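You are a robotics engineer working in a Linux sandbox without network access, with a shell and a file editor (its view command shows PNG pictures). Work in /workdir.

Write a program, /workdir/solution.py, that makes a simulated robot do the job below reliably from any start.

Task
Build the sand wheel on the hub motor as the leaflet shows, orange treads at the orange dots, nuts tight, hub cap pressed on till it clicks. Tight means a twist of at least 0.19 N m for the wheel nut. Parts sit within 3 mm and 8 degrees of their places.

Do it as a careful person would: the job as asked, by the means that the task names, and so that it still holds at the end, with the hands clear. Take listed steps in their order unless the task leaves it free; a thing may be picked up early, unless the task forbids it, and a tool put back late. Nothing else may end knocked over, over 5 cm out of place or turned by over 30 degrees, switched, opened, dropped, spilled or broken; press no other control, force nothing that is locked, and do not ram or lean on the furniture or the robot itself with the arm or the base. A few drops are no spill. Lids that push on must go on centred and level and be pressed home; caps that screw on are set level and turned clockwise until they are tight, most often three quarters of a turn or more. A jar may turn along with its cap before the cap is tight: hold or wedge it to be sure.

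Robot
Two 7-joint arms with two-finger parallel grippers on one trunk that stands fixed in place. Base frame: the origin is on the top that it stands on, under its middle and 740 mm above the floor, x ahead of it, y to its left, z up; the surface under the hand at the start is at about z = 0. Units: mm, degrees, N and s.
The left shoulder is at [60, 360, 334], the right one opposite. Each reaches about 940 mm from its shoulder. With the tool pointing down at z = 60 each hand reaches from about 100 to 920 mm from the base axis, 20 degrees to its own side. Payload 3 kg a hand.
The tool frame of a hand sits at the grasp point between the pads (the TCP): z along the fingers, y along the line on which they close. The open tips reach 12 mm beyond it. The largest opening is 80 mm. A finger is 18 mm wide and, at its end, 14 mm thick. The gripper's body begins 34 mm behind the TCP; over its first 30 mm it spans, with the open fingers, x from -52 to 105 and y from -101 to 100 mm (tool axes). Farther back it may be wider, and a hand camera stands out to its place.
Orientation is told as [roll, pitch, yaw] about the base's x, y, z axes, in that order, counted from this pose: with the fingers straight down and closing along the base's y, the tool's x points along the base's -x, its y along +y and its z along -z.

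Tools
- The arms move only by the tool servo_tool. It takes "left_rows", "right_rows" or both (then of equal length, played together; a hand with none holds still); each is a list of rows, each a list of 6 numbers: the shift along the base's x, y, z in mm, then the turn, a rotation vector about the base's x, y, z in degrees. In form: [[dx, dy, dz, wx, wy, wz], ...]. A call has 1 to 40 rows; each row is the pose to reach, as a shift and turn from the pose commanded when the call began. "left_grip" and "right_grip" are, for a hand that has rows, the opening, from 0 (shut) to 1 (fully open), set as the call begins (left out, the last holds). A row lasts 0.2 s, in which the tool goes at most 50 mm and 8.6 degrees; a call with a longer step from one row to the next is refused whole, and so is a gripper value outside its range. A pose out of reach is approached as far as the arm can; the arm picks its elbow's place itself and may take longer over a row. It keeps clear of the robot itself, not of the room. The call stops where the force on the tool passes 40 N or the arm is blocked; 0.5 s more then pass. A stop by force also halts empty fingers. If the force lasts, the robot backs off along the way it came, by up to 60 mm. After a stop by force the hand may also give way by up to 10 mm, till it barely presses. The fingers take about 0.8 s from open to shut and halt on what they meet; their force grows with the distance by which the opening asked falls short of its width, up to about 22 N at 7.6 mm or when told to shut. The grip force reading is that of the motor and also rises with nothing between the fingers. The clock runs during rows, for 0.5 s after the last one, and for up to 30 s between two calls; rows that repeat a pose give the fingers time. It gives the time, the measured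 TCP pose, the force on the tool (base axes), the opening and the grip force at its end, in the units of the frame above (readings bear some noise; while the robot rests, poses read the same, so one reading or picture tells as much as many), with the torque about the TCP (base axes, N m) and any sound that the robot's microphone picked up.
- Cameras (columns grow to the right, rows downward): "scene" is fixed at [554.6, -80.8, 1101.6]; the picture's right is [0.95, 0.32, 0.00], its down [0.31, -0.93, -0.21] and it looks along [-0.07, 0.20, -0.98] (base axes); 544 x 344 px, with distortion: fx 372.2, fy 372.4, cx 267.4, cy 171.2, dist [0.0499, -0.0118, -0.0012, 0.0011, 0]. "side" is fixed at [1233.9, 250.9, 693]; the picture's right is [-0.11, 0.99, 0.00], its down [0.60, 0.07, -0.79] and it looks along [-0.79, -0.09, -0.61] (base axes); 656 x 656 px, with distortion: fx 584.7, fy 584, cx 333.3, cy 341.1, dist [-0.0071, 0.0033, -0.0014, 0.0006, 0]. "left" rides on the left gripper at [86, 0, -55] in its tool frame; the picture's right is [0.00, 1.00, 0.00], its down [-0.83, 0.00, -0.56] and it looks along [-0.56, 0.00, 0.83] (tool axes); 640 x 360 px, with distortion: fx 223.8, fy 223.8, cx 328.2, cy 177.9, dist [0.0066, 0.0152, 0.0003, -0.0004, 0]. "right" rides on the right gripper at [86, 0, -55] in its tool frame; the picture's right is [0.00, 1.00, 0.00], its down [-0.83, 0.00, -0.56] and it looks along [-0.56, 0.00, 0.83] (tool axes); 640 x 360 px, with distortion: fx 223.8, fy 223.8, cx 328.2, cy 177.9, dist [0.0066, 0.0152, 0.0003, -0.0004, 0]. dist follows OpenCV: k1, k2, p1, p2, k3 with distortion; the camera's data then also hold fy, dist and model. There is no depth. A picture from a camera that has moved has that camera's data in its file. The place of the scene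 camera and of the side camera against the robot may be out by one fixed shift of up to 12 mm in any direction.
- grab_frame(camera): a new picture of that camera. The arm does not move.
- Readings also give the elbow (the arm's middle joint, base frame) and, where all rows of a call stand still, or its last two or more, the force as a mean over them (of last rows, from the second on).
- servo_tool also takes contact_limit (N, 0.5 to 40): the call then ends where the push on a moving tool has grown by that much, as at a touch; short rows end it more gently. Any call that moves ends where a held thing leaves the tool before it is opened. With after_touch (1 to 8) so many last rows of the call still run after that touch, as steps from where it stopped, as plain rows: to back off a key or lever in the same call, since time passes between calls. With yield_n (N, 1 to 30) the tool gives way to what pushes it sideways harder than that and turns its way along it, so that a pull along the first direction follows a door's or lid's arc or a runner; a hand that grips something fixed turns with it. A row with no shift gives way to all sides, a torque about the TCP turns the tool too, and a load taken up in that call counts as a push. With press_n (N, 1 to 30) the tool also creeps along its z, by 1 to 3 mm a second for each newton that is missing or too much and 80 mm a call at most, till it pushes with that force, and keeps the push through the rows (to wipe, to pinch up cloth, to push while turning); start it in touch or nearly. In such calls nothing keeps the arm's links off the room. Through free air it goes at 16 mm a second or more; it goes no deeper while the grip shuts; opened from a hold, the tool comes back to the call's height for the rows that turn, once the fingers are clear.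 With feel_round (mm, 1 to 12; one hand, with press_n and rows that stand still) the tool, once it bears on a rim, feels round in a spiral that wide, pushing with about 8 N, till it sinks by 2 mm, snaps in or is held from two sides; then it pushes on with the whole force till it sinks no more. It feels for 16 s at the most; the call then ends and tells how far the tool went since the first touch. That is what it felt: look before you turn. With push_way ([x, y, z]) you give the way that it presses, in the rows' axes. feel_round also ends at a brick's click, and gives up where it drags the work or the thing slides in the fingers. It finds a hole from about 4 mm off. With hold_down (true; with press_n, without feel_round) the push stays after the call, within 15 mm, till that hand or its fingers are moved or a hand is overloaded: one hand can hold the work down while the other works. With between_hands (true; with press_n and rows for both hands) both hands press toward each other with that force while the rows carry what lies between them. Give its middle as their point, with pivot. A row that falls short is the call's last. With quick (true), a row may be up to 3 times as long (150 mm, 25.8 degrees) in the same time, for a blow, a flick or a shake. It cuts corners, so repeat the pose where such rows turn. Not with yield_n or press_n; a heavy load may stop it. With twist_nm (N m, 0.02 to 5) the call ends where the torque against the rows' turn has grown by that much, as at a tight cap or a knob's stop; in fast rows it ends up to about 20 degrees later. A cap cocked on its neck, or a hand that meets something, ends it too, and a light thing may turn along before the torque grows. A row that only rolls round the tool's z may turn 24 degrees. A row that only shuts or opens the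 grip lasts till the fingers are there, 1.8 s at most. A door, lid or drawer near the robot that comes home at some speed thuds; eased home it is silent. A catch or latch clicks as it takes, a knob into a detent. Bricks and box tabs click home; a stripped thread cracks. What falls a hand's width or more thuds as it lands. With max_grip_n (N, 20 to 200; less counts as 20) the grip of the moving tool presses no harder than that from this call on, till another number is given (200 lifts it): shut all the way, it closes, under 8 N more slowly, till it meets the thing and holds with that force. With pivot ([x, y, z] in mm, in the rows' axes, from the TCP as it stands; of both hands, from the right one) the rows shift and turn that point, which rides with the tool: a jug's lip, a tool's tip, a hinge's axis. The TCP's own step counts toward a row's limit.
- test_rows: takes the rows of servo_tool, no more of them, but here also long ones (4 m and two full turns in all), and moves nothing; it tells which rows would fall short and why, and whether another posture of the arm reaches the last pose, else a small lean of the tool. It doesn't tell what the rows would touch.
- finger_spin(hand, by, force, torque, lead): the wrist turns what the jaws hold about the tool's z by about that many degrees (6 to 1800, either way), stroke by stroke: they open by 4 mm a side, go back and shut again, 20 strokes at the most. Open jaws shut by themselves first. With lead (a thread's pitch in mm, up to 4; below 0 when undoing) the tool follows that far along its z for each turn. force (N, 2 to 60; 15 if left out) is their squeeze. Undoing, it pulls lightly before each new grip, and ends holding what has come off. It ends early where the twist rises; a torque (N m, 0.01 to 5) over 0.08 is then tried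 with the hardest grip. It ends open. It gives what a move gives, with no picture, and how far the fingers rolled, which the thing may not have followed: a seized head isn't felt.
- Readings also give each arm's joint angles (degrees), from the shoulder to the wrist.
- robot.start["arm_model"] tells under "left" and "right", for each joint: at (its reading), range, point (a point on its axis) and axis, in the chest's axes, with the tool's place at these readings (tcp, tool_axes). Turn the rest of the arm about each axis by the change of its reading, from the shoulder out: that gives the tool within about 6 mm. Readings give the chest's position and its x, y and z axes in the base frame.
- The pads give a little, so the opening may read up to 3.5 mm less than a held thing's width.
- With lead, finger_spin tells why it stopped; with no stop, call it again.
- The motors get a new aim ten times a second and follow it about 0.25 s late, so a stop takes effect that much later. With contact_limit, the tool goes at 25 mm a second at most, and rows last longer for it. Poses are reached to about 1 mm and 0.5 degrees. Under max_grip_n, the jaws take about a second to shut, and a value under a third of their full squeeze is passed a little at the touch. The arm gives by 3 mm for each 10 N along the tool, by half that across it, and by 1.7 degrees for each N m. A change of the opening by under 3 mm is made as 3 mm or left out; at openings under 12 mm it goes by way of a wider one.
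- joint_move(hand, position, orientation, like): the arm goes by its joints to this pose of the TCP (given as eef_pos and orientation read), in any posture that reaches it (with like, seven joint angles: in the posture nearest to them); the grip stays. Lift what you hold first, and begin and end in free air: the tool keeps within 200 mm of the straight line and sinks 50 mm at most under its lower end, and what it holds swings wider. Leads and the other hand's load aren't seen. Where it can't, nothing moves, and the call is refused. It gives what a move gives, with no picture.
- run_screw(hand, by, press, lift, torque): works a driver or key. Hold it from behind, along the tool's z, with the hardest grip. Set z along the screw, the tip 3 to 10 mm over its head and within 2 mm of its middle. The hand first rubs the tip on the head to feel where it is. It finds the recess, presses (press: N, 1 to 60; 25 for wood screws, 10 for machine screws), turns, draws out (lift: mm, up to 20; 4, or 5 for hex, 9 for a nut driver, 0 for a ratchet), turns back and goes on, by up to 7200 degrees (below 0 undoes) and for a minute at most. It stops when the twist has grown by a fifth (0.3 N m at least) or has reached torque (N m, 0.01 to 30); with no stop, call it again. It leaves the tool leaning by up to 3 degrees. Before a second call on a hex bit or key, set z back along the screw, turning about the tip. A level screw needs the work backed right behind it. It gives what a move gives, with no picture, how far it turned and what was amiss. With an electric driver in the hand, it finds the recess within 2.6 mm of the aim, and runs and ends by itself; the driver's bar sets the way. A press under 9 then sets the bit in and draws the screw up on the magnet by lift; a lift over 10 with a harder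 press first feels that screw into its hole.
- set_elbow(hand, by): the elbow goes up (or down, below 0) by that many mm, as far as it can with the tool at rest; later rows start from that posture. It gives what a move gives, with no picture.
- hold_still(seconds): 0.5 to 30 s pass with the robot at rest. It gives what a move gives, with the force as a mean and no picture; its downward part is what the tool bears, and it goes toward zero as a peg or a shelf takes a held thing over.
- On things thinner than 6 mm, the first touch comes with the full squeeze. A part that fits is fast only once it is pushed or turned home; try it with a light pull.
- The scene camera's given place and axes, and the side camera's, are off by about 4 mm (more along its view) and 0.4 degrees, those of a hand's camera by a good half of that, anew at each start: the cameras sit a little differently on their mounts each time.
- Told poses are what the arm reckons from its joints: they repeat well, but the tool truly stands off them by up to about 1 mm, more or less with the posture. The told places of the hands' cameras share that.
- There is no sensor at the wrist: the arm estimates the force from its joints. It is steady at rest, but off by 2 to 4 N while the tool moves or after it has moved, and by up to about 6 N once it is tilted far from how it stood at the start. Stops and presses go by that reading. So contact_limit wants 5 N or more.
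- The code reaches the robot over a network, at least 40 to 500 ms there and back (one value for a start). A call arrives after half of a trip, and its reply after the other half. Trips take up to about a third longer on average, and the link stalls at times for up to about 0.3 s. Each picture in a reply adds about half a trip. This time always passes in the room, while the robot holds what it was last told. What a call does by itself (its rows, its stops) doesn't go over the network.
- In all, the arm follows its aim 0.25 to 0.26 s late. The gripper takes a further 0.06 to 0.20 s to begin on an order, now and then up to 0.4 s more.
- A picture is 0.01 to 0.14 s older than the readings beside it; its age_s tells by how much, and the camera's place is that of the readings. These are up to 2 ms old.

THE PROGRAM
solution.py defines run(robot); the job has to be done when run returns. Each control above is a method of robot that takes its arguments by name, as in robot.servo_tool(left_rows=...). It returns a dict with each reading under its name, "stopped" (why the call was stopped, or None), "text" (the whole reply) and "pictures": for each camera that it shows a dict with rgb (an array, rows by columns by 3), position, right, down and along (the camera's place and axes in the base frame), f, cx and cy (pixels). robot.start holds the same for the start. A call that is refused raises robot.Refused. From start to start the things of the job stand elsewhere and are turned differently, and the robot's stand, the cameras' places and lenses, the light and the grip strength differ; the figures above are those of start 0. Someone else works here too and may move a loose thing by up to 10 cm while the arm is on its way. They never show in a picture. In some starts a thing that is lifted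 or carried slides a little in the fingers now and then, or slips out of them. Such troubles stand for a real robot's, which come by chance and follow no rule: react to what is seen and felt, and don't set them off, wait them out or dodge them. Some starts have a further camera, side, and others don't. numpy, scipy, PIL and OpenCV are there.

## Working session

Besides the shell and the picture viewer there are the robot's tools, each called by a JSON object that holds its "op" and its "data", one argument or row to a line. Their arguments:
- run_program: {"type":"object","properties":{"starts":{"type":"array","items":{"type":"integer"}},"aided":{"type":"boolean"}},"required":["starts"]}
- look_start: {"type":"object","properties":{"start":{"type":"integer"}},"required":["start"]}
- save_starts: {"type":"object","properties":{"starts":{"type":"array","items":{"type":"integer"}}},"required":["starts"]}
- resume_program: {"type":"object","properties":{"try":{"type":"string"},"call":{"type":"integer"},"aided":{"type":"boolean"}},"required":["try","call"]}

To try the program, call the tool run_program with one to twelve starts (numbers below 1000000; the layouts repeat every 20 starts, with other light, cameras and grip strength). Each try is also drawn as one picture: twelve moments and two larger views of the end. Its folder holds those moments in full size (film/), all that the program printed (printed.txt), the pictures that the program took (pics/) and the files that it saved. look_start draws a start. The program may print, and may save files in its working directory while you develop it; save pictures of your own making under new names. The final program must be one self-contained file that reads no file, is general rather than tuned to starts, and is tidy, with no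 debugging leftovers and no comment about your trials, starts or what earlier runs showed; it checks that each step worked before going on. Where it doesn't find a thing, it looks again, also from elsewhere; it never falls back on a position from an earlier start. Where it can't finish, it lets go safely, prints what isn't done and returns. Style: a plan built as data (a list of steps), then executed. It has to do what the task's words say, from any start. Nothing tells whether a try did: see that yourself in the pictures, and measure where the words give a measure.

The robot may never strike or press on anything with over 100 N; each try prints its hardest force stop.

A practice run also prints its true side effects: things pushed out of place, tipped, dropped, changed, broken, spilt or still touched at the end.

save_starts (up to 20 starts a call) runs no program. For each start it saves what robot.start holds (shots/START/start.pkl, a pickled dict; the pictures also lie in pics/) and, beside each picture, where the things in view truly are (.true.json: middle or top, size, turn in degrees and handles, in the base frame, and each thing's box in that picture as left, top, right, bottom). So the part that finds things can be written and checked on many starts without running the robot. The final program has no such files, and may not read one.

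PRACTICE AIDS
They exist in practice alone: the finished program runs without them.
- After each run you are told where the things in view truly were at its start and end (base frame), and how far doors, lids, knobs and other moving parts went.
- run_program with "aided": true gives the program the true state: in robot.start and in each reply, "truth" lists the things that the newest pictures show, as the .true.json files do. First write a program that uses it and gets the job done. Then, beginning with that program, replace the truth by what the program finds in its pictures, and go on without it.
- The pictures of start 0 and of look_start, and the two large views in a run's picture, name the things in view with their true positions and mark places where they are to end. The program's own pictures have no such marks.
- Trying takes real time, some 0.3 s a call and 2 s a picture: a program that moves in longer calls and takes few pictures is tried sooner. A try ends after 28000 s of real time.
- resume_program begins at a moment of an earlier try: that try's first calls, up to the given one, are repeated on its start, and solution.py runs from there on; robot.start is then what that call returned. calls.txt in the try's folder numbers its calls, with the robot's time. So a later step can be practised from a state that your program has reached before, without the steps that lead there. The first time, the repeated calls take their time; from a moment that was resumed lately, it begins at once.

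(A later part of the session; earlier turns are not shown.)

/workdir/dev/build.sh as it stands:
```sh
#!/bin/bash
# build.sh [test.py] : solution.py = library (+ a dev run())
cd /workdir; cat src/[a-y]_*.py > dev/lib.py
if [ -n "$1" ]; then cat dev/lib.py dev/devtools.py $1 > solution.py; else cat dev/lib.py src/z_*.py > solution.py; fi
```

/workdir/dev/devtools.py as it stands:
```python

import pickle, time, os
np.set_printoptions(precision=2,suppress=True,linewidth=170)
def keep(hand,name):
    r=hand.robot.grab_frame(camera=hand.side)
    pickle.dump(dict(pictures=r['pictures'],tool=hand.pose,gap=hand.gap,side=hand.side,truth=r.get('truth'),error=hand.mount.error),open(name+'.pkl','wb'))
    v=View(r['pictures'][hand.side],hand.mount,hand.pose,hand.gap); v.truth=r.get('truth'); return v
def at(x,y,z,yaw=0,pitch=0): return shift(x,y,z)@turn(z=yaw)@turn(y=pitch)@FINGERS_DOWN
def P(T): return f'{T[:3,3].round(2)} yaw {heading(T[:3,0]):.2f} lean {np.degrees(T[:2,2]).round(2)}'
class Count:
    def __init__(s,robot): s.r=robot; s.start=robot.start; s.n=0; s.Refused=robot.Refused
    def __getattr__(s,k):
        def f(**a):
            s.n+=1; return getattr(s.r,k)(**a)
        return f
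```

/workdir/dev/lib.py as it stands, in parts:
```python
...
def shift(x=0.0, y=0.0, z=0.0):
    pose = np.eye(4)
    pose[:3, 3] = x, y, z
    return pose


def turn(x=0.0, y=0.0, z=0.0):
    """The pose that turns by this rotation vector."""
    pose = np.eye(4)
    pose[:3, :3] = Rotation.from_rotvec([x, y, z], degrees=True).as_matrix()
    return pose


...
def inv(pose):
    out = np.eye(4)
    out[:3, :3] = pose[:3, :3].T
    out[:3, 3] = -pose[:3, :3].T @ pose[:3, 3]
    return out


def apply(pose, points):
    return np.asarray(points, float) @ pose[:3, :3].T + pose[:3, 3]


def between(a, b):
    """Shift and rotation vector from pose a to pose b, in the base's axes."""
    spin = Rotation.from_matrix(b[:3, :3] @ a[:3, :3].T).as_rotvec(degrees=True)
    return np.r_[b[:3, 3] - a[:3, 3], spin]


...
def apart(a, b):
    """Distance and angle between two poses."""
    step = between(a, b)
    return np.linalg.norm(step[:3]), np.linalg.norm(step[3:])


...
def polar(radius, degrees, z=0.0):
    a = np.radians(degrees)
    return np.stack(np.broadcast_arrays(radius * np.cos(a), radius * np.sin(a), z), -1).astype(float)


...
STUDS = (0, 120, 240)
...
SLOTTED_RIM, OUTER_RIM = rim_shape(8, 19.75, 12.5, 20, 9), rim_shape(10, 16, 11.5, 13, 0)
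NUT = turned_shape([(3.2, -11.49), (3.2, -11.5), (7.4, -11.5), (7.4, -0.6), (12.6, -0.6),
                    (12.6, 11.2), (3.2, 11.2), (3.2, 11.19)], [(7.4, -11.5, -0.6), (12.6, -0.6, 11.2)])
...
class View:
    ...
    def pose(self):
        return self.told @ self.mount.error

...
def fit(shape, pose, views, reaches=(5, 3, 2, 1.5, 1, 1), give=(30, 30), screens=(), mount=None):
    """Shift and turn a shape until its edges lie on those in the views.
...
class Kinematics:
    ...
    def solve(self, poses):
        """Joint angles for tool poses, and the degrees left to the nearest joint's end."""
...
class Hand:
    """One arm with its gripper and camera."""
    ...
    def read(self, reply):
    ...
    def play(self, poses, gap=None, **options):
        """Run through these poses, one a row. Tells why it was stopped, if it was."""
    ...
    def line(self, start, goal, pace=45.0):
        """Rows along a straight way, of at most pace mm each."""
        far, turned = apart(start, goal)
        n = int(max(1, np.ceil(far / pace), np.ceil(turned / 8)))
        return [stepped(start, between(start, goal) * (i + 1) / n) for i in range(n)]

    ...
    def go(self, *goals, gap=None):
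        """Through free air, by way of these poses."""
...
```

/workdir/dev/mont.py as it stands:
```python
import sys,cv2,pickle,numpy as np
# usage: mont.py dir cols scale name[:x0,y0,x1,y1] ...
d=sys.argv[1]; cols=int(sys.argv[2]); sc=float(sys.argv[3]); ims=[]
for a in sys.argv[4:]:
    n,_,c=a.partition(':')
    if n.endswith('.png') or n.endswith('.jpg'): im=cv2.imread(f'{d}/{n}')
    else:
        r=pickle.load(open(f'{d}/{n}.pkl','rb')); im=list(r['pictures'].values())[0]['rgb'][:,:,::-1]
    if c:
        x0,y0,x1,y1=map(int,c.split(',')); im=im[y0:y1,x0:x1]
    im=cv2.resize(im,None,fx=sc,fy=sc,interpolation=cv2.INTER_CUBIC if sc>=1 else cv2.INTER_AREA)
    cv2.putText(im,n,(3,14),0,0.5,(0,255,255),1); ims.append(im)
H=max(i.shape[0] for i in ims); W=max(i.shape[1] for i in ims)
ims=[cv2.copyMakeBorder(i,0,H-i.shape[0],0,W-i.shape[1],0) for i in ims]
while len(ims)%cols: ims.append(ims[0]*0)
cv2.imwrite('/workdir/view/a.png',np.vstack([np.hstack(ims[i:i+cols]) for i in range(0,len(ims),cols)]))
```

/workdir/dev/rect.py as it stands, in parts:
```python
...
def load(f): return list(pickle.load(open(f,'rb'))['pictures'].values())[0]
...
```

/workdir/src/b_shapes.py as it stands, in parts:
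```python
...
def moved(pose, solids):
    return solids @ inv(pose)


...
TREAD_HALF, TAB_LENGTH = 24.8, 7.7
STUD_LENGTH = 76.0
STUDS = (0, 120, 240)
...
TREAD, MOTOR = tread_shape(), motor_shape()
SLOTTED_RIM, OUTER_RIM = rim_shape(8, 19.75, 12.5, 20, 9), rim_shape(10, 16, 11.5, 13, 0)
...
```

View /workdir/view/a.png

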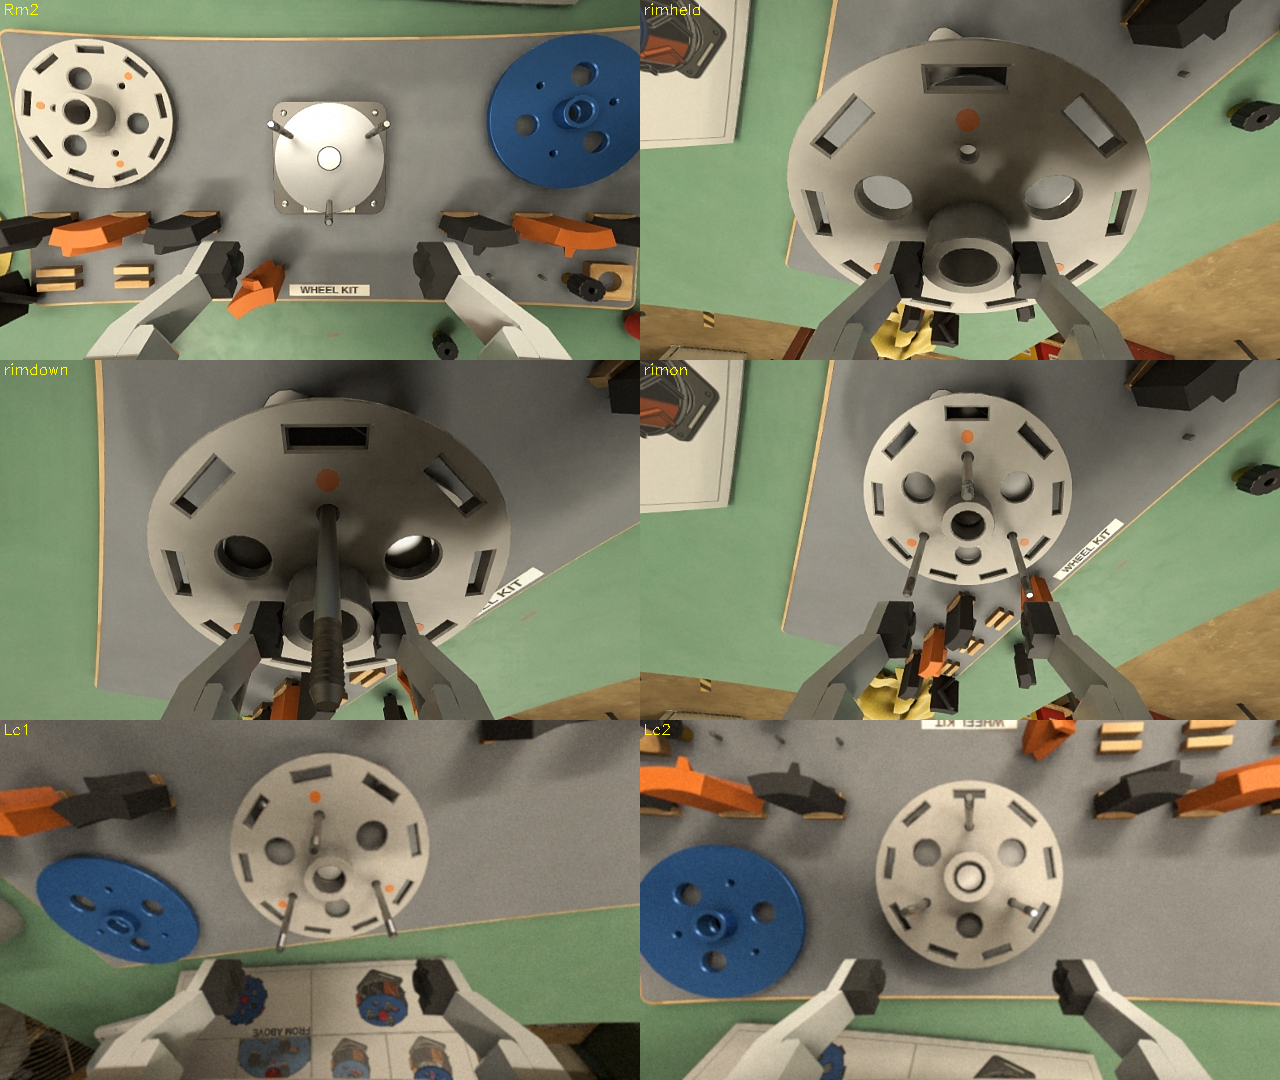

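```bash
cd /workdir && sed -i 's/^STUD_LENGTH = 76.0/STUD_LENGTH = 74.0/' src/b_shapes.py && cp runs/012_start0/state.pkl dev/state0.pkl && cat > dev/t5.py <<'E'
def run(robot):
    st=pickle.load(open('/workdir/dev/state0.pkl','rb')); robot.start={**st['start'],**robot.start}
    robot=Count(robot)
    L,R=Hand(robot,'left'),Hand(robot,'right'); L.mount.error=st['L']; R.mount.error=st['R']; seat=st['seat']
    L.go(at(430,200,250,-60))
    jobs=[('O',687,90,41,90,0),('O',213,89,41,90,3),('O',528,149,40,-65,6),('B',604,89,41,90,1),('B',770,90,41,90,2),('B',296,89,41,90,4),('B',806,165,40,-171,5),('B',668,245,29,127,7),('B',130,89,41,90,8)]
    for k,x,y,z,yaw,slot in jobs:
        H,O=(R,L) if x<250 else (L,R)
        park=at(430,380,330) if O is L else at(430,-300,380,30)
        if apart(O.aim,park)[0]>10: O.go(park)
        T=shift(x,y,z)@turn(z=yaw)@shift(-3.6,0,3.85); goal=seat@turn(z=40*slot)@shift(71,0,24.8)
        Gs=[at(4.6,0,17,a) for a in(0,180)] if k=='O' else [at(5.1,0,17,a) for a in(90,-90)]
        G=max(Gs,key=lambda G:H.arm.solve([T@G,goal@G,shift(z=60)@T@G,shift(z=100)@goal@G])[1].min()); w=52 if k=='O' else 25.5
        up=lambda X,z=200:shift(z=z-X[2,3])@X
        H.go(up(H.aim),up(T@G),shift(z=50)@T@G,gap=w+16); v=keep(H,f'pre{slot}')
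        T2,sc=fit(TREAD,T,[v],give=(1.5,3)); print(slot,k,'pre',between(T,T2),round(sc,2)); T=T2
        print(' down',H.play(H.line(H.aim,T@G,10)+[T@G],contact_limit=10))
        H.play([H.aim]*5,gap=0); print(' gap',H.gap)
        H.go(up(H.aim),up(goal@G),shift(z=20)@goal@G); v=keep(H,f'hov{slot}')
        now,sc=fit(TREAD,H.pose@inv(G),[v],give=(1.5,3)); s2,sc2=fit(SLOTTED_RIM,seat,[v],(2,1.5,1,1),give=(1,.3),screens=moved(now,TREAD.solids))
        print(' held',between(H.pose@inv(G),now),round(sc,2),'rim',between(seat,s2),round(sc2,2))
        goal=s2@turn(z=40*slot)@shift(71,0,24.8); G=inv(now)@H.pose
        H.play([shift(z=11)@goal@G]*2)
        r=H.play(H.line(H.aim,shift(z=-2)@goal@G,2),contact_limit=8); print(' in',r,between(goal,H.pose@inv(G)),H.force); keep(H,f'in{slot}')
        H.play([H.aim]*4,gap=w+9); H.go(shift(z=50)@H.aim); v=keep(H,f'on{slot}')
        now,sc=fit(TREAD,goal,[v],give=(1.5,3)); print(' on',between(goal,now),round(sc,2),'calls',robot.n+40)
        H.go(up(H.aim))
E
dev/build.sh dev/t5.py
```

```text
(no output)
```

{"op": "resume_program", "data": {
  "try": "runs/012_start0",
  "call": 40,
  "aided": true
}}

```text
start 0: the program crashed; ended at 94 s after 16 calls; force stops 1, the hardest at 183 N; side effects: sand wheel leaflet is still touched; picture: runs/013_start0/film.png
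truly, at the start (base frame, mm): slotted rim middle [712.0, -38.0, 25.0], turned -160.0 degrees; orange tread middle [687.0, 90.0, 41.0], turned 90.0 degrees; black tread middle [770.0, 90.0, 41.0], turned 90.0 degrees; black tread middle [604.0, 89.0, 41.0], turned 90.0 degrees; orange tread middle [528.0, 149.0, 40.0], turned -65.0 degrees; black tread middle [806.0, 165.0, 40.0], turned -171.0 degrees; black tread middle [668.0, 245.0, 29.0], turned 127.0 degrees; orange tread middle [213.0, 89.0, 41.0], turned 90.0 degrees; black tread middle [296.0, 89.0, 41.0], turned 90.0 degrees; black tread middle [130.0, 89.0, 41.0], turned 90.0 degrees; outer rim middle [188.0, -38.0, 23.0], turned 165.0 degrees; wheel nut middle [308.0, 241.0, 12.0], turned 136.0 degrees; wheel nut middle [257.0, 186.0, 23.0], turned -176.0 degrees; wheel nut middle [164.0, 154.0, 23.0], turned -145.0 degrees; hub cap middle [80.0, 209.0, 12.0], turned 163.0 degrees; hub motor middle [450.0, 10.0, 71.0], turned -180.0 degrees
truly, at the end (base frame, mm): slotted rim middle [450.0, 10.0, 71.0], turned 180.0 degrees; orange tread middle [450.0, 84.0, 86.0], turned 90.0 degrees; black tread middle [770.0, 90.0, 41.0], turned 90.0 degrees; black tread middle [604.0, 89.0, 41.0], turned 90.0 degrees; orange tread middle [528.0, 149.0, 40.0], turned -65.0 degrees; black tread middle [806.0, 165.0, 40.0], turned -171.0 degrees; black tread middle [668.0, 245.0, 29.0], turned 127.0 degrees; orange tread middle [213.0, 89.0, 41.0], turned 90.0 degrees; black tread middle [296.0, 89.0, 41.0], turned 90.0 degrees; black tread middle [130.0, 89.0, 41.0], turned 90.0 degrees; outer rim middle [188.0, -38.0, 23.0], turned 165.0 degrees; wheel nut middle [308.0, 241.0, 12.0], turned 136.0 degrees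; wheel nut middle [257.0, 186.0, 23.0], turned -176.0 degrees; wheel nut middle [164.0, 154.0, 23.0], turned -145.0 degrees; hub cap middle [80.0, 209.0, 12.0], turned 163.0 degrees; wheel leaflet middle [380.0, -275.0, 133.0], turned 174.0 degrees
0 O pre [ 0.23 -0.41 -0.04  0.01  0.07 -0.02] 0.48
 down None
 gap 52.2
 held [ 0.11 -0.04  0.02 -0.75 -0.33  0.51] 0.48 rim [-0.33 -0.36 -0.01  0.    0.01 -0.  ] 0.53
 in None [-0.17 -0.23  0.96 -0.35 -0.2  -0.12] [-1.5  0.5  7.6]
 on [ 0.06 -0.18  0.23  0.11  0.08 -0.28] 0.45 calls 53
Traceback (most recent call last):
  File "solution.py", line 543, in run
    H.go(up(H.aim),up(T@G),shift(z=50)@T@G,gap=w+16); v=keep(H,f'pre{slot}')
    ~~~~^^^^^^^^^^^^^^^^^^^^^^^^^^^^^^^^^^^^^^^^^^^^
  File "solution.py", line 509, in go
    raise Trouble(f"the {self.side} hand did not get to {goals[-1][:3, 3].round()}: {stop}")
<run_path>.Trouble: the right hand did not get to [213.  90. 112.]: stopped in row 4 (right hand): the force on the tool passed its limit at 183 N (the readings are from after the stop); the commanded pose is now the measured one
```

```bash
cd /workdir && python3 - <<'E'
s=open('dev/t5.py').read()
s=s.replace("if apart(O.aim,park)[0]>10: O.go(park)","if apart(O.aim,park)[0]>10: O.go(shift(z=max(0,350-O.aim[2,3]))@O.aim,park)")
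s=s.replace("H.go(up(H.aim),up(T@G),shift(z=50)@T@G,gap=w+16)","H.go(up(T@G,max(200,H.aim[2,3])),shift(z=50)@T@G,gap=w+16)")
s=s.replace("jobs=[('O',687,90,41,90,0),","jobs=[").replace("robot.n+40","robot.n+53").replace("    L.go(at(430,200,250,-60))\n","    L.go(shift(z=60)@L.aim)\n")
open('dev/t5.py','w').write(s)
E
dev/build.sh dev/t5.py
```

```text
(no output)
```

{"op": "resume_program", "data": {
  "try": "runs/013_start0",
  "call": 53,
  "aided": true
}}

```text
start 0: the program ran to its end; ended at 280 s after 108 calls; force stops 0; side effects: none; picture: runs/014_start0/film.png
truly, at the start (base frame, mm): slotted rim middle [712.0, -38.0, 25.0], turned -160.0 degrees; orange tread middle [687.0, 90.0, 41.0], turned 90.0 degrees; black tread middle [770.0, 90.0, 41.0], turned 90.0 degrees; black tread middle [604.0, 89.0, 41.0], turned 90.0 degrees; orange tread middle [528.0, 149.0, 40.0], turned -65.0 degrees; black tread middle [806.0, 165.0, 40.0], turned -171.0 degrees; black tread middle [668.0, 245.0, 29.0], turned 127.0 degrees; orange tread middle [213.0, 89.0, 41.0], turned 90.0 degrees; black tread middle [296.0, 89.0, 41.0], turned 90.0 degrees; black tread middle [130.0, 89.0, 41.0], turned 90.0 degrees; outer rim middle [188.0, -38.0, 23.0], turned 165.0 degrees; wheel nut middle [308.0, 241.0, 12.0], turned 136.0 degrees; wheel nut middle [257.0, 186.0, 23.0], turned -176.0 degrees; wheel nut middle [164.0, 154.0, 23.0], turned -145.0 degrees; hub cap middle [80.0, 209.0, 12.0], turned 163.0 degrees; hub motor middle [450.0, 10.0, 71.0], turned -180.0 degrees
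truly, at the end (base frame, mm): slotted rim middle [450.0, 10.0, 71.0], turned 179.0 degrees; orange tread middle [451.0, 84.0, 86.0], turned 88.0 degrees; black tread middle [377.0, 23.0, 86.0], turned 169.0 degrees; black tread middle [403.0, 68.0, 86.0], turned 130.0 degrees; orange tread middle [514.0, -28.0, 86.0], turned -30.0 degrees; black tread middle [475.0, -60.0, 86.0], turned -71.0 degrees; black tread middle [523.0, 22.0, 86.0], turned 10.0 degrees; orange tread middle [385.0, -27.0, 86.0], turned -151.0 degrees; black tread middle [424.0, -60.0, 86.0], turned -110.0 degrees; black tread middle [498.0, 67.0, 86.0], turned 50.0 degrees; outer rim middle [188.0, -38.0, 23.0], turned 165.0 degrees; wheel nut middle [308.0, 241.0, 12.0], turned 136.0 degrees; wheel nut middle [257.0, 186.0, 23.0], turned -176.0 degrees; wheel nut middle [164.0, 154.0, 23.0], turned -145.0 degrees; hub cap middle [80.0, 209.0, 12.0], turned 163.0 degrees; hub motor middle [450.0, 10.0, 71.0], turned -180.0 degrees
ne, as far along as the tool got [ 1.2  -0.33 16.04  0.05 -0.06  0.03] [-0.8  0.5  4.8]
 on [-0.9   0.6   0.56  0.01  0.03 -0.12] 0.58 calls 81
1 B pre [-0.06  0.24  0.36  0.07  0.24 -0.24] 0.54
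 down None
 gap 25.8
 held [ 0.85  0.25  1.24 -0.33 -0.75 -1.64] 0.44 rim [-0.08 -0.49 -0.25  0.03 -0.11 -0.04] 0.46
 in stopped in row 7 (left hand): the force on the tool changed by as much as was asked; the commanded pose now lies on the row's line, as far along as the tool got [-0.39  0.23  1.27 -0.07  0.34  0.36] [-1.2 -0.3  1.6]
 on [-0.11  1.    1.   -0.55 -0.   -0.28] 0.48 calls 94
2 B pre [ 0.56 -0.26  0.01  0.55 -0.07 -0.02] 0.52
 down None
 gap 25.8
 held [ 0.39  0.22  0.02  0.14 -1.22 -0.46] 0.44 rim [-0.07 -0.26 -0.17 -0.07 -0.11  0.  ] 0.38
 in stopped in row 7 (left hand): the force on the tool changed by as much as was asked; the commanded pose now lies on the row's line, as far along as the tool got [-0.23  0.53  1.38  0.19  0.35 -0.  ] [-1.3 -0.7  1.3]
 on [-0.67  0.34  0.67  0.35  0.8   0.83] 0.42 calls 107
4 B pre [-0.05  0.44  0.44 -0.17  0.29 -0.25] 0.53
 down None
 gap 25.8
 held [-0.32 -0.88  0.33  0.37  0.55 -0.79] 0.42 rim [-0.43  0.26  0.01  0.05 -0.06 -0.09] 0.39
 in None [-0.08 -0.2   1.24  0.06  0.12 -0.03] [-2.7  1.5  7.6]
 on [-0.12  0.32  1.02  0.09  0.45 -0.6 ] 0.45 calls 120
5 B pre [-0.16  0.41  0.01 -0.08  0.27 -0.13] 0.54
 down None
 gap 25.8
 held [ 0.28 -1.38 -0.15  0.24  0.52 -0.03] 0.48 rim [-0.31 -0.13  0.23  0.12 -0.06 -0.04] 0.38
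 in None [ 0.09 -0.17  0.94  0.21  0.23  0.07] [-2.2  0.8  8.3]
 on [ 0.4   0.77  0.64 -0.57  0.22  0.12] 0.46 calls 133
7 B pre [-0.2  -0.42  0.08 -0.1   0.37 -0.31] 0.56
 down None
 gap 25.8
 held [ 0.64 -0.46  0.38 -0.11  0.91 -1.37] 0.43 rim [-0.68 -0.02 -0.72 -0.   -0.    0.06] 0.34
 in stopped in row 7 (left hand): the force on the tool changed by as much as was asked; the commanded pose now lies on the row's line, as far along as the tool got [-0.37 -0.65  1.75  0.02 -0.34 -0.35] [-1.2 -0.1  2.5]
 on [ 0.03 -1.19  1.45  0.22 -0.53  0.07] 0.45 calls 146
8 B pre [-0.35  0.67  0.96  0.17  0.59 -0.11] 0.6
 down None
 gap 25.8
 held [ 0.03  0.96  0.49 -0.56  0.75 -0.44] 0.52 rim [-0.78 -0.26  0.01  0.04 -0.03 -0.03] 0.3
 in stopped in row 7 (right hand): the force on the tool changed by as much as was asked; the commanded pose now lies on the row's line, as far along as the tool got [-0.34  0.6   2.28 -0.35 -0.4   0.26] [-0.9 -0.5  2.2]
 on [ 0.29  0.25  1.25 -0.68 -1.43  0.12] 0.44 calls 160
```

```bash
cd /workdir; head -12 runs/014_start0/printed.txt | cut -c1-260; tail -3 runs/014_start0/calls.txt
python3 dev/mont.py runs/014_start0 2 1 hov6 in6 hov2 in2 hov8 on8
```

```text
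3 O pre [-0.34  0.94  0.91 -0.4   0.4  -0.19] 0.6
 down None
 gap 52.2
 held [-0.3   1.03  0.59  0.22 -0.05 -0.13] 0.54 rim [-1.27  0.55  0.92  0.   -0.15 -0.05] 0.67
 in stopped in row 7 (right hand): the force on the tool changed by as much as was asked; the commanded pose now lies on the row's line, as far along as the tool got [ 0.73  0.17  1.53  0.15 -0.24 -0.01] [-0.2  0.1  1.1]
 on [ 0.74 -0.28  1.03 -0.16  0.11  0.16] 0.55 calls 67
6 O pre [ 0.19  0.38  0.27 -0.06 -0.03  0.18] 0.52
 down stopped in row 5 (left hand): the force on the tool changed by as much as was asked; the commanded pose now lies on the row's line, as far along as the tool got
 gap 50.5
 held [-0.43  0.17 -0.15 -0.55 -0.7  -0.17] 0.32 rim [ 0.02 -0.42 -0.18  0.11 -0.07  0.07] 0.51
 in stopped in row 5 (left hand): the force on the tool changed by as much as was asked; the commanded pose now lies on the row's line, as far along as the tool got [ 1.2  -0.33 16.04  0.05 -0.06  0.03] [-0.8  0.5  4.8]
 on [-0.9   0.6   0.56  0.01  0.03 -0.12] 0.58 calls 81
159 278.7 s servo_tool
160 278.8 s grab_frame
161 280.0 s servo_tool
```

View /workdir/view/a.png

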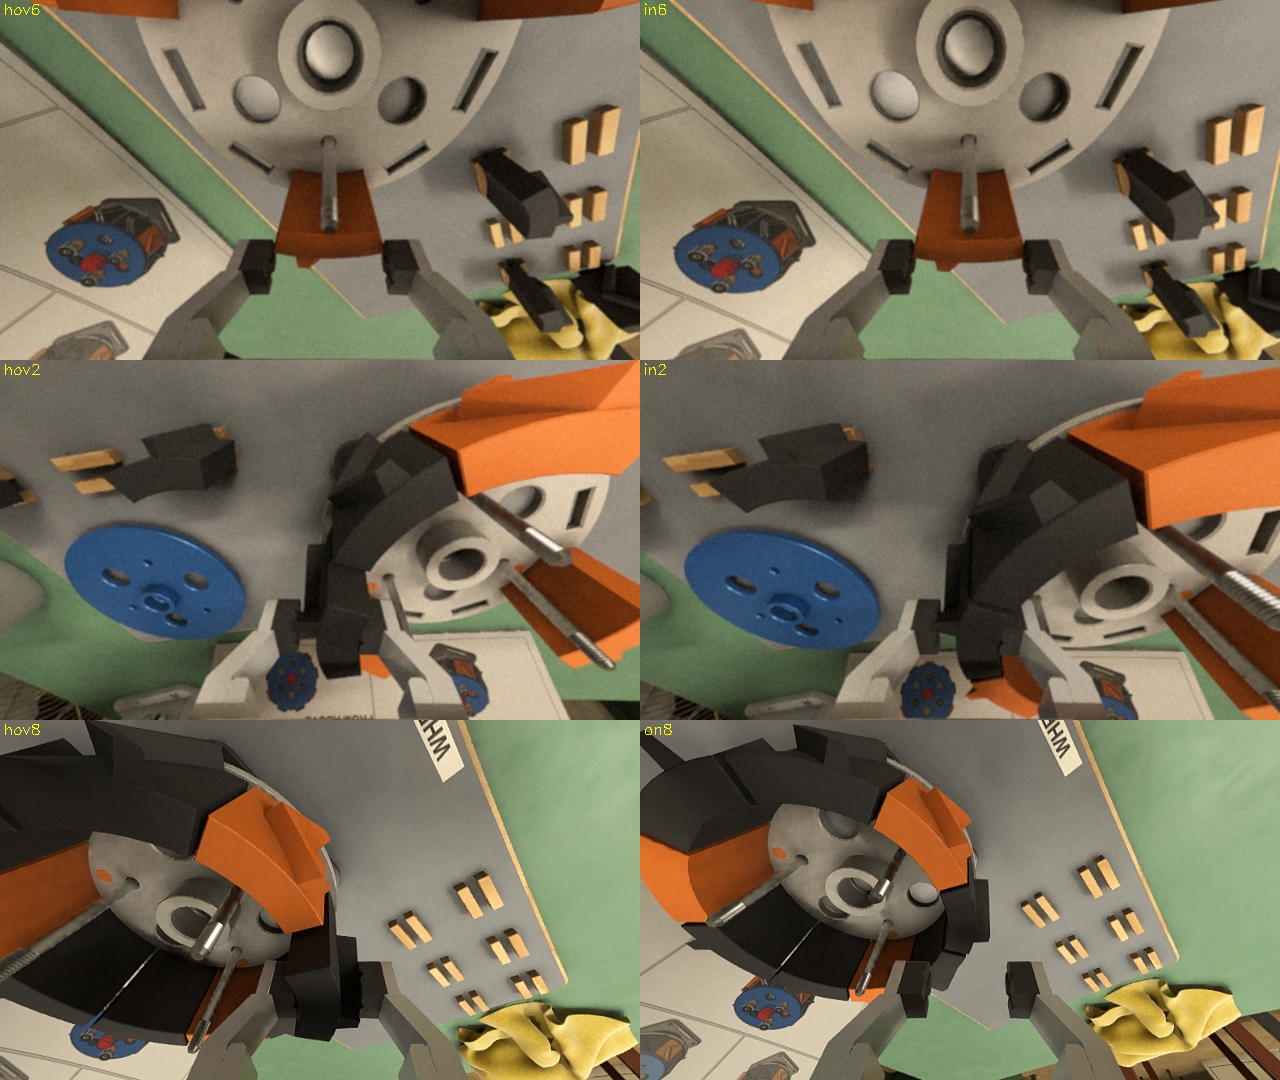

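```bash
cd /workdir && cat > dev/t6.py <<'E'
def run(robot):
    st=pickle.load(open('/workdir/dev/state0.pkl','rb')); robot.start={**st['start'],**robot.start}
    robot=Count(robot)
    L,R=Hand(robot,'left'),Hand(robot,'right'); L.mount.error=st['L']; R.mount.error=st['R']; seat=shift(z=1)@st['seat']
    up=lambda X,z=210:shift(z=z-X[2,3])@X
    def say(H): 
        r=H.reply; print('   ',{k:r[k] for k in r if k not in('pictures','truth','text') and not k.startswith(('left','right','chest'))},H.force,r[H.side+'_moment'],H.gap)
    H=R; T=shift(188,-38,21)@turn(z=195); goal=seat@shift(z=59.6)
    T,G=max(((T@turn(z=a),at(0,0,14,b)) for a in STUDS for b in(0,60,120,180,240,300)),key=lambda x:H.arm.solve([x[0]@x[1],goal@x[1]])[1].min())
    H.go(up(T@G),shift(z=60)@T@G,gap=55); v=keep(H,'bpre'); T2,sc=fit(OUTER_RIM,T,[v],give=(2,2)); print('blue',between(T,T2),sc); T=T2
    print(H.play(H.line(H.aim,T@G,10)+[T@G],contact_limit=10)); H.play([H.aim]*5,gap=0); print(H.gap)
    H.go(up(H.aim),up(goal@G),shift(z=35)@goal@G); v=keep(H,'bhov')
    now,sc=fit(OUTER_RIM,H.pose@inv(G),[v],give=(1.5,1.5)); print('held',between(H.pose@inv(G),now),sc); G=inv(now)@H.pose
    H.play([shift(z=21)@goal@G]*3); keep(H,'bhov2')
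    r=H.play(H.line(H.aim,shift(z=-5)@goal@G,2),contact_limit=8); print(r,between(goal,H.pose@inv(G))); say(H); keep(H,'bin')
    H.play([H.aim]*4,gap=45); H.go(shift(z=70)@H.aim); v=keep(H,'bon'); top,sc=fit(OUTER_RIM,goal,[v],give=(2,2)); print('on',P(top),sc,'calls',robot.n+161)
    H.go(up(H.aim,350),at(430,-300,380,30)); H=L
    H.go(at(450,10,230,-90)); v=keep(H,'bonL'); top,sc=fit(OUTER_RIM,top,[v],give=(2,2)); print('onL',P(top),sc)
    for i,c in enumerate([(308,241,11.5),(257,186,22.5)]):
        T=shift(*c); G=at(0,0,14.5,-120)
        H.go(up(T@G),shift(z=45)@T@G,gap=42); v=keep(H,f'npre{i}'); T2,sc=fit(NUT,T,[v],give=(1.5,.5)); print('nut',between(T,T2),sc); T=shift(*T2[:2,3],c[2])
        print(H.play(H.line(H.aim,T@G,10)+[T@G],contact_limit=10)); H.play([H.aim]*5,gap=0); print(H.gap)
        goal=shift(*apply(top,polar(44,120*i,11.5)))
        H.go(up(H.aim),up(goal@G),shift(z=18)@goal@G); v=keep(H,f'nhov{i}')
        now,sc=fit(NUT,H.pose@inv(G),[v],give=(1,1)); s2,sc2=fit(OUTER_RIM,top,[v],(2,1,1),give=(1,.3)); print(' held',between(H.pose@inv(G),now),sc,between(top,s2),sc2)
        G=inv(shift(*now[:3,3]))@H.pose; goal=shift(*apply(s2,polar(44,120*i,11.5)))
        H.play([shift(z=10)@goal@G]*3)
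        r=H.play(H.line(H.aim,shift(z=0)@goal@G,1),contact_limit=6); print(r,between(goal,H.pose@inv(G))); say(H); keep(H,f'nin{i}'); print('calls',robot.n+161)
        for k in range(3):
            H.read(robot.finger_spin(hand=H.side,by=720,torque=0.3,lead=1.0)); H.aim=H.pose; print(H.reply['text'].split('\nt:')[0][:400]); print(between(goal,H.pose@inv(G))); say(H); keep(H,f'nspin{i}{k}')
        H.go(up(H.aim))
    print('calls',robot.n+161)
E
dev/build.sh dev/t6.py
```

```text
(no output)
```

{"op": "resume_program", "data": {
  "try": "runs/014_start0",
  "call": 161,
  "aided": true
}}

```text
start 0: the program ran to its end; ended at 648 s after 48 calls; force stops 0; side effects: none; picture: runs/015_start0/film.png
truly, at the start (base frame, mm): slotted rim middle [712.0, -38.0, 25.0], turned -160.0 degrees; orange tread middle [687.0, 90.0, 41.0], turned 90.0 degrees; black tread middle [770.0, 90.0, 41.0], turned 90.0 degrees; black tread middle [604.0, 89.0, 41.0], turned 90.0 degrees; orange tread middle [528.0, 149.0, 40.0], turned -65.0 degrees; black tread middle [806.0, 165.0, 40.0], turned -171.0 degrees; black tread middle [668.0, 245.0, 29.0], turned 127.0 degrees; orange tread middle [213.0, 89.0, 41.0], turned 90.0 degrees; black tread middle [296.0, 89.0, 41.0], turned 90.0 degrees; black tread middle [130.0, 89.0, 41.0], turned 90.0 degrees; outer rim middle [188.0, -38.0, 23.0], turned 165.0 degrees; wheel nut middle [308.0, 241.0, 12.0], turned 136.0 degrees; wheel nut middle [257.0, 186.0, 23.0], turned -176.0 degrees; wheel nut middle [164.0, 154.0, 23.0], turned -145.0 degrees; hub cap middle [80.0, 209.0, 12.0], turned 163.0 degrees; hub motor middle [450.0, 10.0, 71.0], turned -180.0 degrees
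truly, at the end (base frame, mm): slotted rim middle [450.0, 10.0, 71.0], turned 179.0 degrees; orange tread middle [451.0, 84.0, 86.0], turned 88.0 degrees; black tread middle [377.0, 24.0, 86.0], turned 169.0 degrees; black tread middle [403.0, 68.0, 86.0], turned 129.0 degrees; orange tread middle [514.0, -28.0, 86.0], turned -31.0 degrees; black tread middle [475.0, -59.0, 86.0], turned -71.0 degrees; black tread middle [523.0, 22.0, 86.0], turned 9.0 degrees; orange tread middle [386.0, -26.0, 86.0], turned -151.0 degrees; black tread middle [424.0, -59.0, 86.0], turned -111.0 degrees; black tread middle [499.0, 67.0, 86.0], turned 50.0 degrees; outer rim middle [451.0, 10.0, 122.0], turned -180.0 degrees; wheel nut middle [450.0, 54.0, 133.0], turned 132.0 degrees; wheel nut middle [412.0, -12.0, 134.0], turned 85.0 degrees; wheel nut middle [164.0, 154.0, 23.0], turned -145.0 degrees; hub cap middle [80.0, 209.0, 12.0], turned 163.0 degrees; hub motor middle [450.0, 10.0, 71.0], turned 180.0 degrees
.5  -0.32 -0.43 -0.03  0.05 -0.  ] 0.5863392714296279
None
24.6
 held [ 0.12 -0.36  0.29 -0.02 -0.09 -0.  ] 0.5173164573171259 [ 0.51  0.18  0.28 -0.16 -0.18  0.1 ] 0.4935261466112178
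stopped in row 5 (left hand): the force on the tool changed by as much as was asked; the commanded pose now lies on the row's line, as far along as the tool got [-1.27 -0.18  6.81  0.1   0.17  0.  ]
    {'stopped': "stopped in row 5 (left hand): the force on the tool changed by as much as was asked; the commanded pose now lies on the row's line, as far along as the tool got", 't': 489.0, 'stopped in row 5 (left hand)': "the force on the tool changed by as much as was asked; the commanded pose now lies on the row's line, as far along as the tool got"} [-2.9 -1.3  1.5] [0.19, 0.05, 0.15] 24.6
calls 202
t: 548.6
left_eef_pos: [412.0, -11.7, 151.1]
left_orientation: [-0.6, 0.6, 139.3]
left_ft_force: [0.0, -1.0, 0.0]
left_mean force: [-0.05, -1.04, 0.03]
left_moment: [0.2, 0.02, -0.05]
left_finger_gap: 38.6
left_finger_force: 0.0
left_joint angles: [-77.1, -18.8, 125.1, 134.5, 25.2, 36.5, -191.7]
left_elbow: [93.0, 202.2, 617.9]
right_eef_pos: [429.5, -299.8, 379.8]
right_orientation: [0.1, 0.1, 29
[  -1.52    0.06    5.31    0.64   -0.35 -100.6 ]
    {'stopped': None, 't': 548.6, 'fingers rolled': 461.0, 'strokes': 8} [ 0. -1.  0.] [0.2, 0.02, -0.05] 38.6
t: 597.6
left_eef_pos: [412.2, -11.4, 149.0]
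left_orientation: [0.2, 0.4, 139.0]
left_ft_force: [-0.6, -0.1, 0.1]
left_mean force: [-0.55, -0.14, -0.41]
left_moment: [-0.03, -0.11, -0.02]
left_finger_gap: 38.6
left_finger_force: 0.1
left_joint angles: [-82.4, -17.2, 130.1, 134.6, 23.0, 35.9, -190.8]
left_elbow: [102.9, 208.9, 620.2]
right_eef_pos: [429.5, -299.8, 379.8]
right_orientation: [0.1, 0.
[  -1.49    0.24    3.21   -0.3    -0.28 -100.9 ]
    {'stopped': None, 't': 597.6, 'fingers rolled': 720.0, 'strokes': 5} [-0.6 -0.1  0.1] [-0.03, -0.11, -0.02] 38.6
t: 646.7
left_eef_pos: [412.1, -11.3, 147.1]
left_orientation: [0.3, 0.3, 138.8]
left_ft_force: [-0.7, 0.4, 0.5]
left_mean force: [-0.59, 0.34, 0.07]
left_moment: [-0.09, -0.07, -0.07]
left_finger_gap: 38.6
left_finger_force: 0.0
left_joint angles: [-82.4, -17.7, 130.2, 134.5, 23.7, 35.8, -191.5]
left_elbow: [103.1, 205.9, 618.8]
right_eef_pos: [429.5, -299.8, 379.8]
right_orientation: [0.1, 0.1, 
[  -1.62    0.34    1.32   -0.43   -0.19 -101.1 ]
    {'stopped': None, 't': 646.7, 'fingers rolled': 720.0, 'strokes': 5} [-0.7  0.4  0.5] [-0.09, -0.07, -0.07] 38.6
calls 209
```

```bash
cd /workdir; grep -v "^left_\|^right_\|^chest\|joints allow" runs/015_start0/printed.txt | cut -c1-330 | head -40; python3 dev/mont.py runs/015_start0 2 1 bhov bon nhov0 nin0 nspin00 nspin02
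```

```text
blue [-0.14  0.38  0.82  0.37 -0.25 -0.22] 0.6053154797116667
None
32.8
held [-0.32  0.21  0.86 -0.35  0.13  0.15] 0.5373225177132523
None [-0.1   0.49 -3.57 -0.17  0.16 -0.28]
    {'stopped': None, 't': 297.8} [-3.1  0.5  3.5] [-0.12, -0.28, 0.25] 32.8
on [450.47  11.15 121.3 ] yaw 90.12 lean [0.24 0.31] 0.5860008465738116 calls 174
onL [450.9   10.03 119.65] yaw 89.97 lean [0.3  0.01] 0.5698860098249868
nut [ 0.33 -0.17 -0.11  0.    0.02 -0.  ] 0.5808324836351684
None
24.6
 held [ 0.24 -0.05  0.13 -0.08 -0.07 -0.  ] 0.5032103699113989 [-0.05  0.03  0.24 -0.09 -0.05  0.02] 0.4139630879403387
stopped in row 3 (left hand): the force on the tool changed by as much as was asked; the commanded pose now lies on the row's line, as far along as the tool got [-0.45 -0.24  8.81  0.    0.    0.  ]
    {'stopped': "stopped in row 3 (left hand): the force on the tool changed by as much as was asked; the commanded pose now lies on the row's line, as far along as the tool got", 't': 324.9, 'stopped in row 3 (left hand)': "the force on the tool changed by as much as was asked; the commanded pose now lies on the row's line, as 
calls 186
t: 374.2
[ 0.59  0.77  7.11  0.48 -0.17 -0.7 ]
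    {'stopped': None, 't': 374.2, 'fingers rolled': 720.0, 'strokes': 6} [-0.9  0.3  0.4] [0.03, -0.14, 0.02] 38.6
t: 423.8
[-0.34  0.08  6.02  0.55 -0.45 -1.8 ]
    {'stopped': None, 't': 423.8, 'fingers rolled': 720.0, 'strokes': 6} [-0.7  0.3 -0.2] [0.03, 0.01, 0.03] 38.6
t: 473.1
[ 0.37  0.52  4.02  0.29 -0.87 -1.9 ]
    {'stopped': None, 't': 473.1, 'fingers rolled': 720.0, 'strokes': 6} [-0.1 -0.8  0.1] [0.13, -0.09, 0.02] 38.6
nut [ 0.5  -0.32 -0.43 -0.03  0.05 -0.  ] 0.5863392714296279
None
24.6
 held [ 0.12 -0.36  0.29 -0.02 -0.09 -0.  ] 0.5173164573171259 [ 0.51  0.18  0.28 -0.16 -0.18  0.1 ] 0.4935261466112178
stopped in row 5 (left hand): the force on the tool changed by as much as was asked; the commanded pose now lies on the row's line, as far along as the tool got [-1.27 -0.18  6.81  0.1   0.17  0.  ]
    {'stopped': "stopped in row 5 (left hand): the force on the tool changed by as much as was asked; the commanded pose now lies on the row's line, as far along as the tool got", 't': 489.0, 'stopped in row 5 (left hand)': "the force on the tool changed by as much as was asked; the commanded pose now lies on the row's line, as 
calls 202
t: 548.6
[  -1.52    0.06    5.31    0.64   -0.35 -100.6 ]
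    {'stopped': None, 't': 548.6, 'fingers rolled': 461.0, 'strokes': 8} [ 0. -1.  0.] [0.2, 0.02, -0.05] 38.6
t: 597.6
[  -1.49    0.24    3.21   -0.3    -0.28 -100.9 ]
    {'stopped': None, 't': 597.6, 'fingers rolled': 720.0, 'strokes': 5} [-0.6 -0.1  0.1] [-0.03, -0.11, -0.02] 38.6
t: 646.7
[  -1.62    0.34    1.32   -0.43   -0.19 -101.1 ]
    {'stopped': None, 't': 646.7, 'fingers rolled': 720.0, 'strokes': 5} [-0.7  0.4  0.5] [-0.09, -0.07, -0.07] 38.6
```

View /workdir/view/a.png

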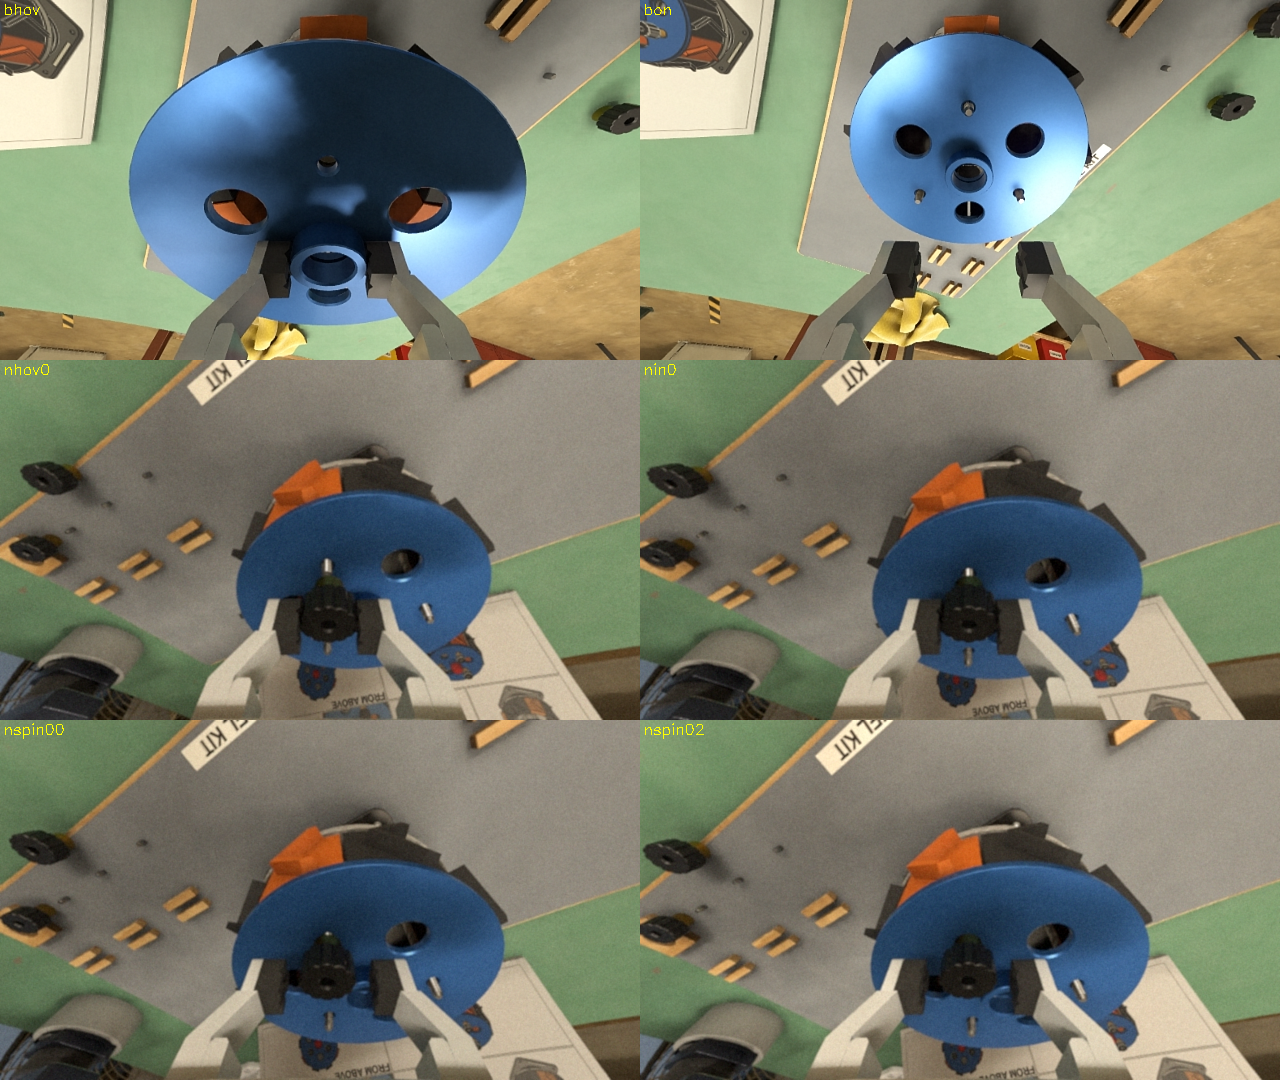

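```bash
cd /workdir
cat > dev/t7.py <<'E'
def run(robot):
    st=pickle.load(open('/workdir/dev/state0.pkl','rb')); robot.start={**st['start'],**robot.start}
    robot=Count(robot)
    L,R=Hand(robot,'left'),Hand(robot,'right'); L.mount.error=st['L']; R.mount.error=st['R']
    top=shift(450.9,10,119.65)@turn(z=90); H=L
    up=lambda X,z=210:shift(z=z-X[2,3])@X
    def say(H): 
        r=H.reply; print('   ',[l[:260] for l in r['text'].split('\n') if not l.startswith(('left_','right_','chest'))],H.pose[:3,3],H.force,H.gap)
    for k in range(2):
        H.read(robot.finger_spin(hand=H.side,by=1080,torque=0.3,lead=1.0)); H.aim=H.pose; say(H); keep(H,f'nspin{k}')
    H.go(up(H.aim)); print('calls',robot.n+208)
    G=at(0,0,14.5,-120); goal=shift(*apply(top,polar(44,0,11.5+1)))
    H.go(up(goal@G),shift(z=20)@goal@G,gap=38); H.play(H.line(H.aim,goal@G,5)+[goal@G],contact_limit=8)
    H.play([H.aim]*4,gap=0); say(H)
    H.play([H.aim@turn(z=4*i) for i in range(1,41)],twist_nm=0.3); say(H); print(H.reply['left_moment'])
    H.play([H.aim]*4,gap=38);H.go(up(H.aim)); print('calls',robot.n+208)
    T=shift(80,209,11.5); G=at(0,0,5,45,-50)
    print(robot.start['arm_model']['left']['range'])
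    for yaw in range(-180,180,30):
        print(yaw,[int(L.arm.solve([at(80,209,18,yaw,p)])[1][0]) for p in(0,15,30,40,50)],[int(R.arm.solve([at(80,209,18,yaw,p)])[1][0]) for p in(0,15,30,40,50)])
E
dev/build.sh dev/t7.py
```

```text
(no output)
```

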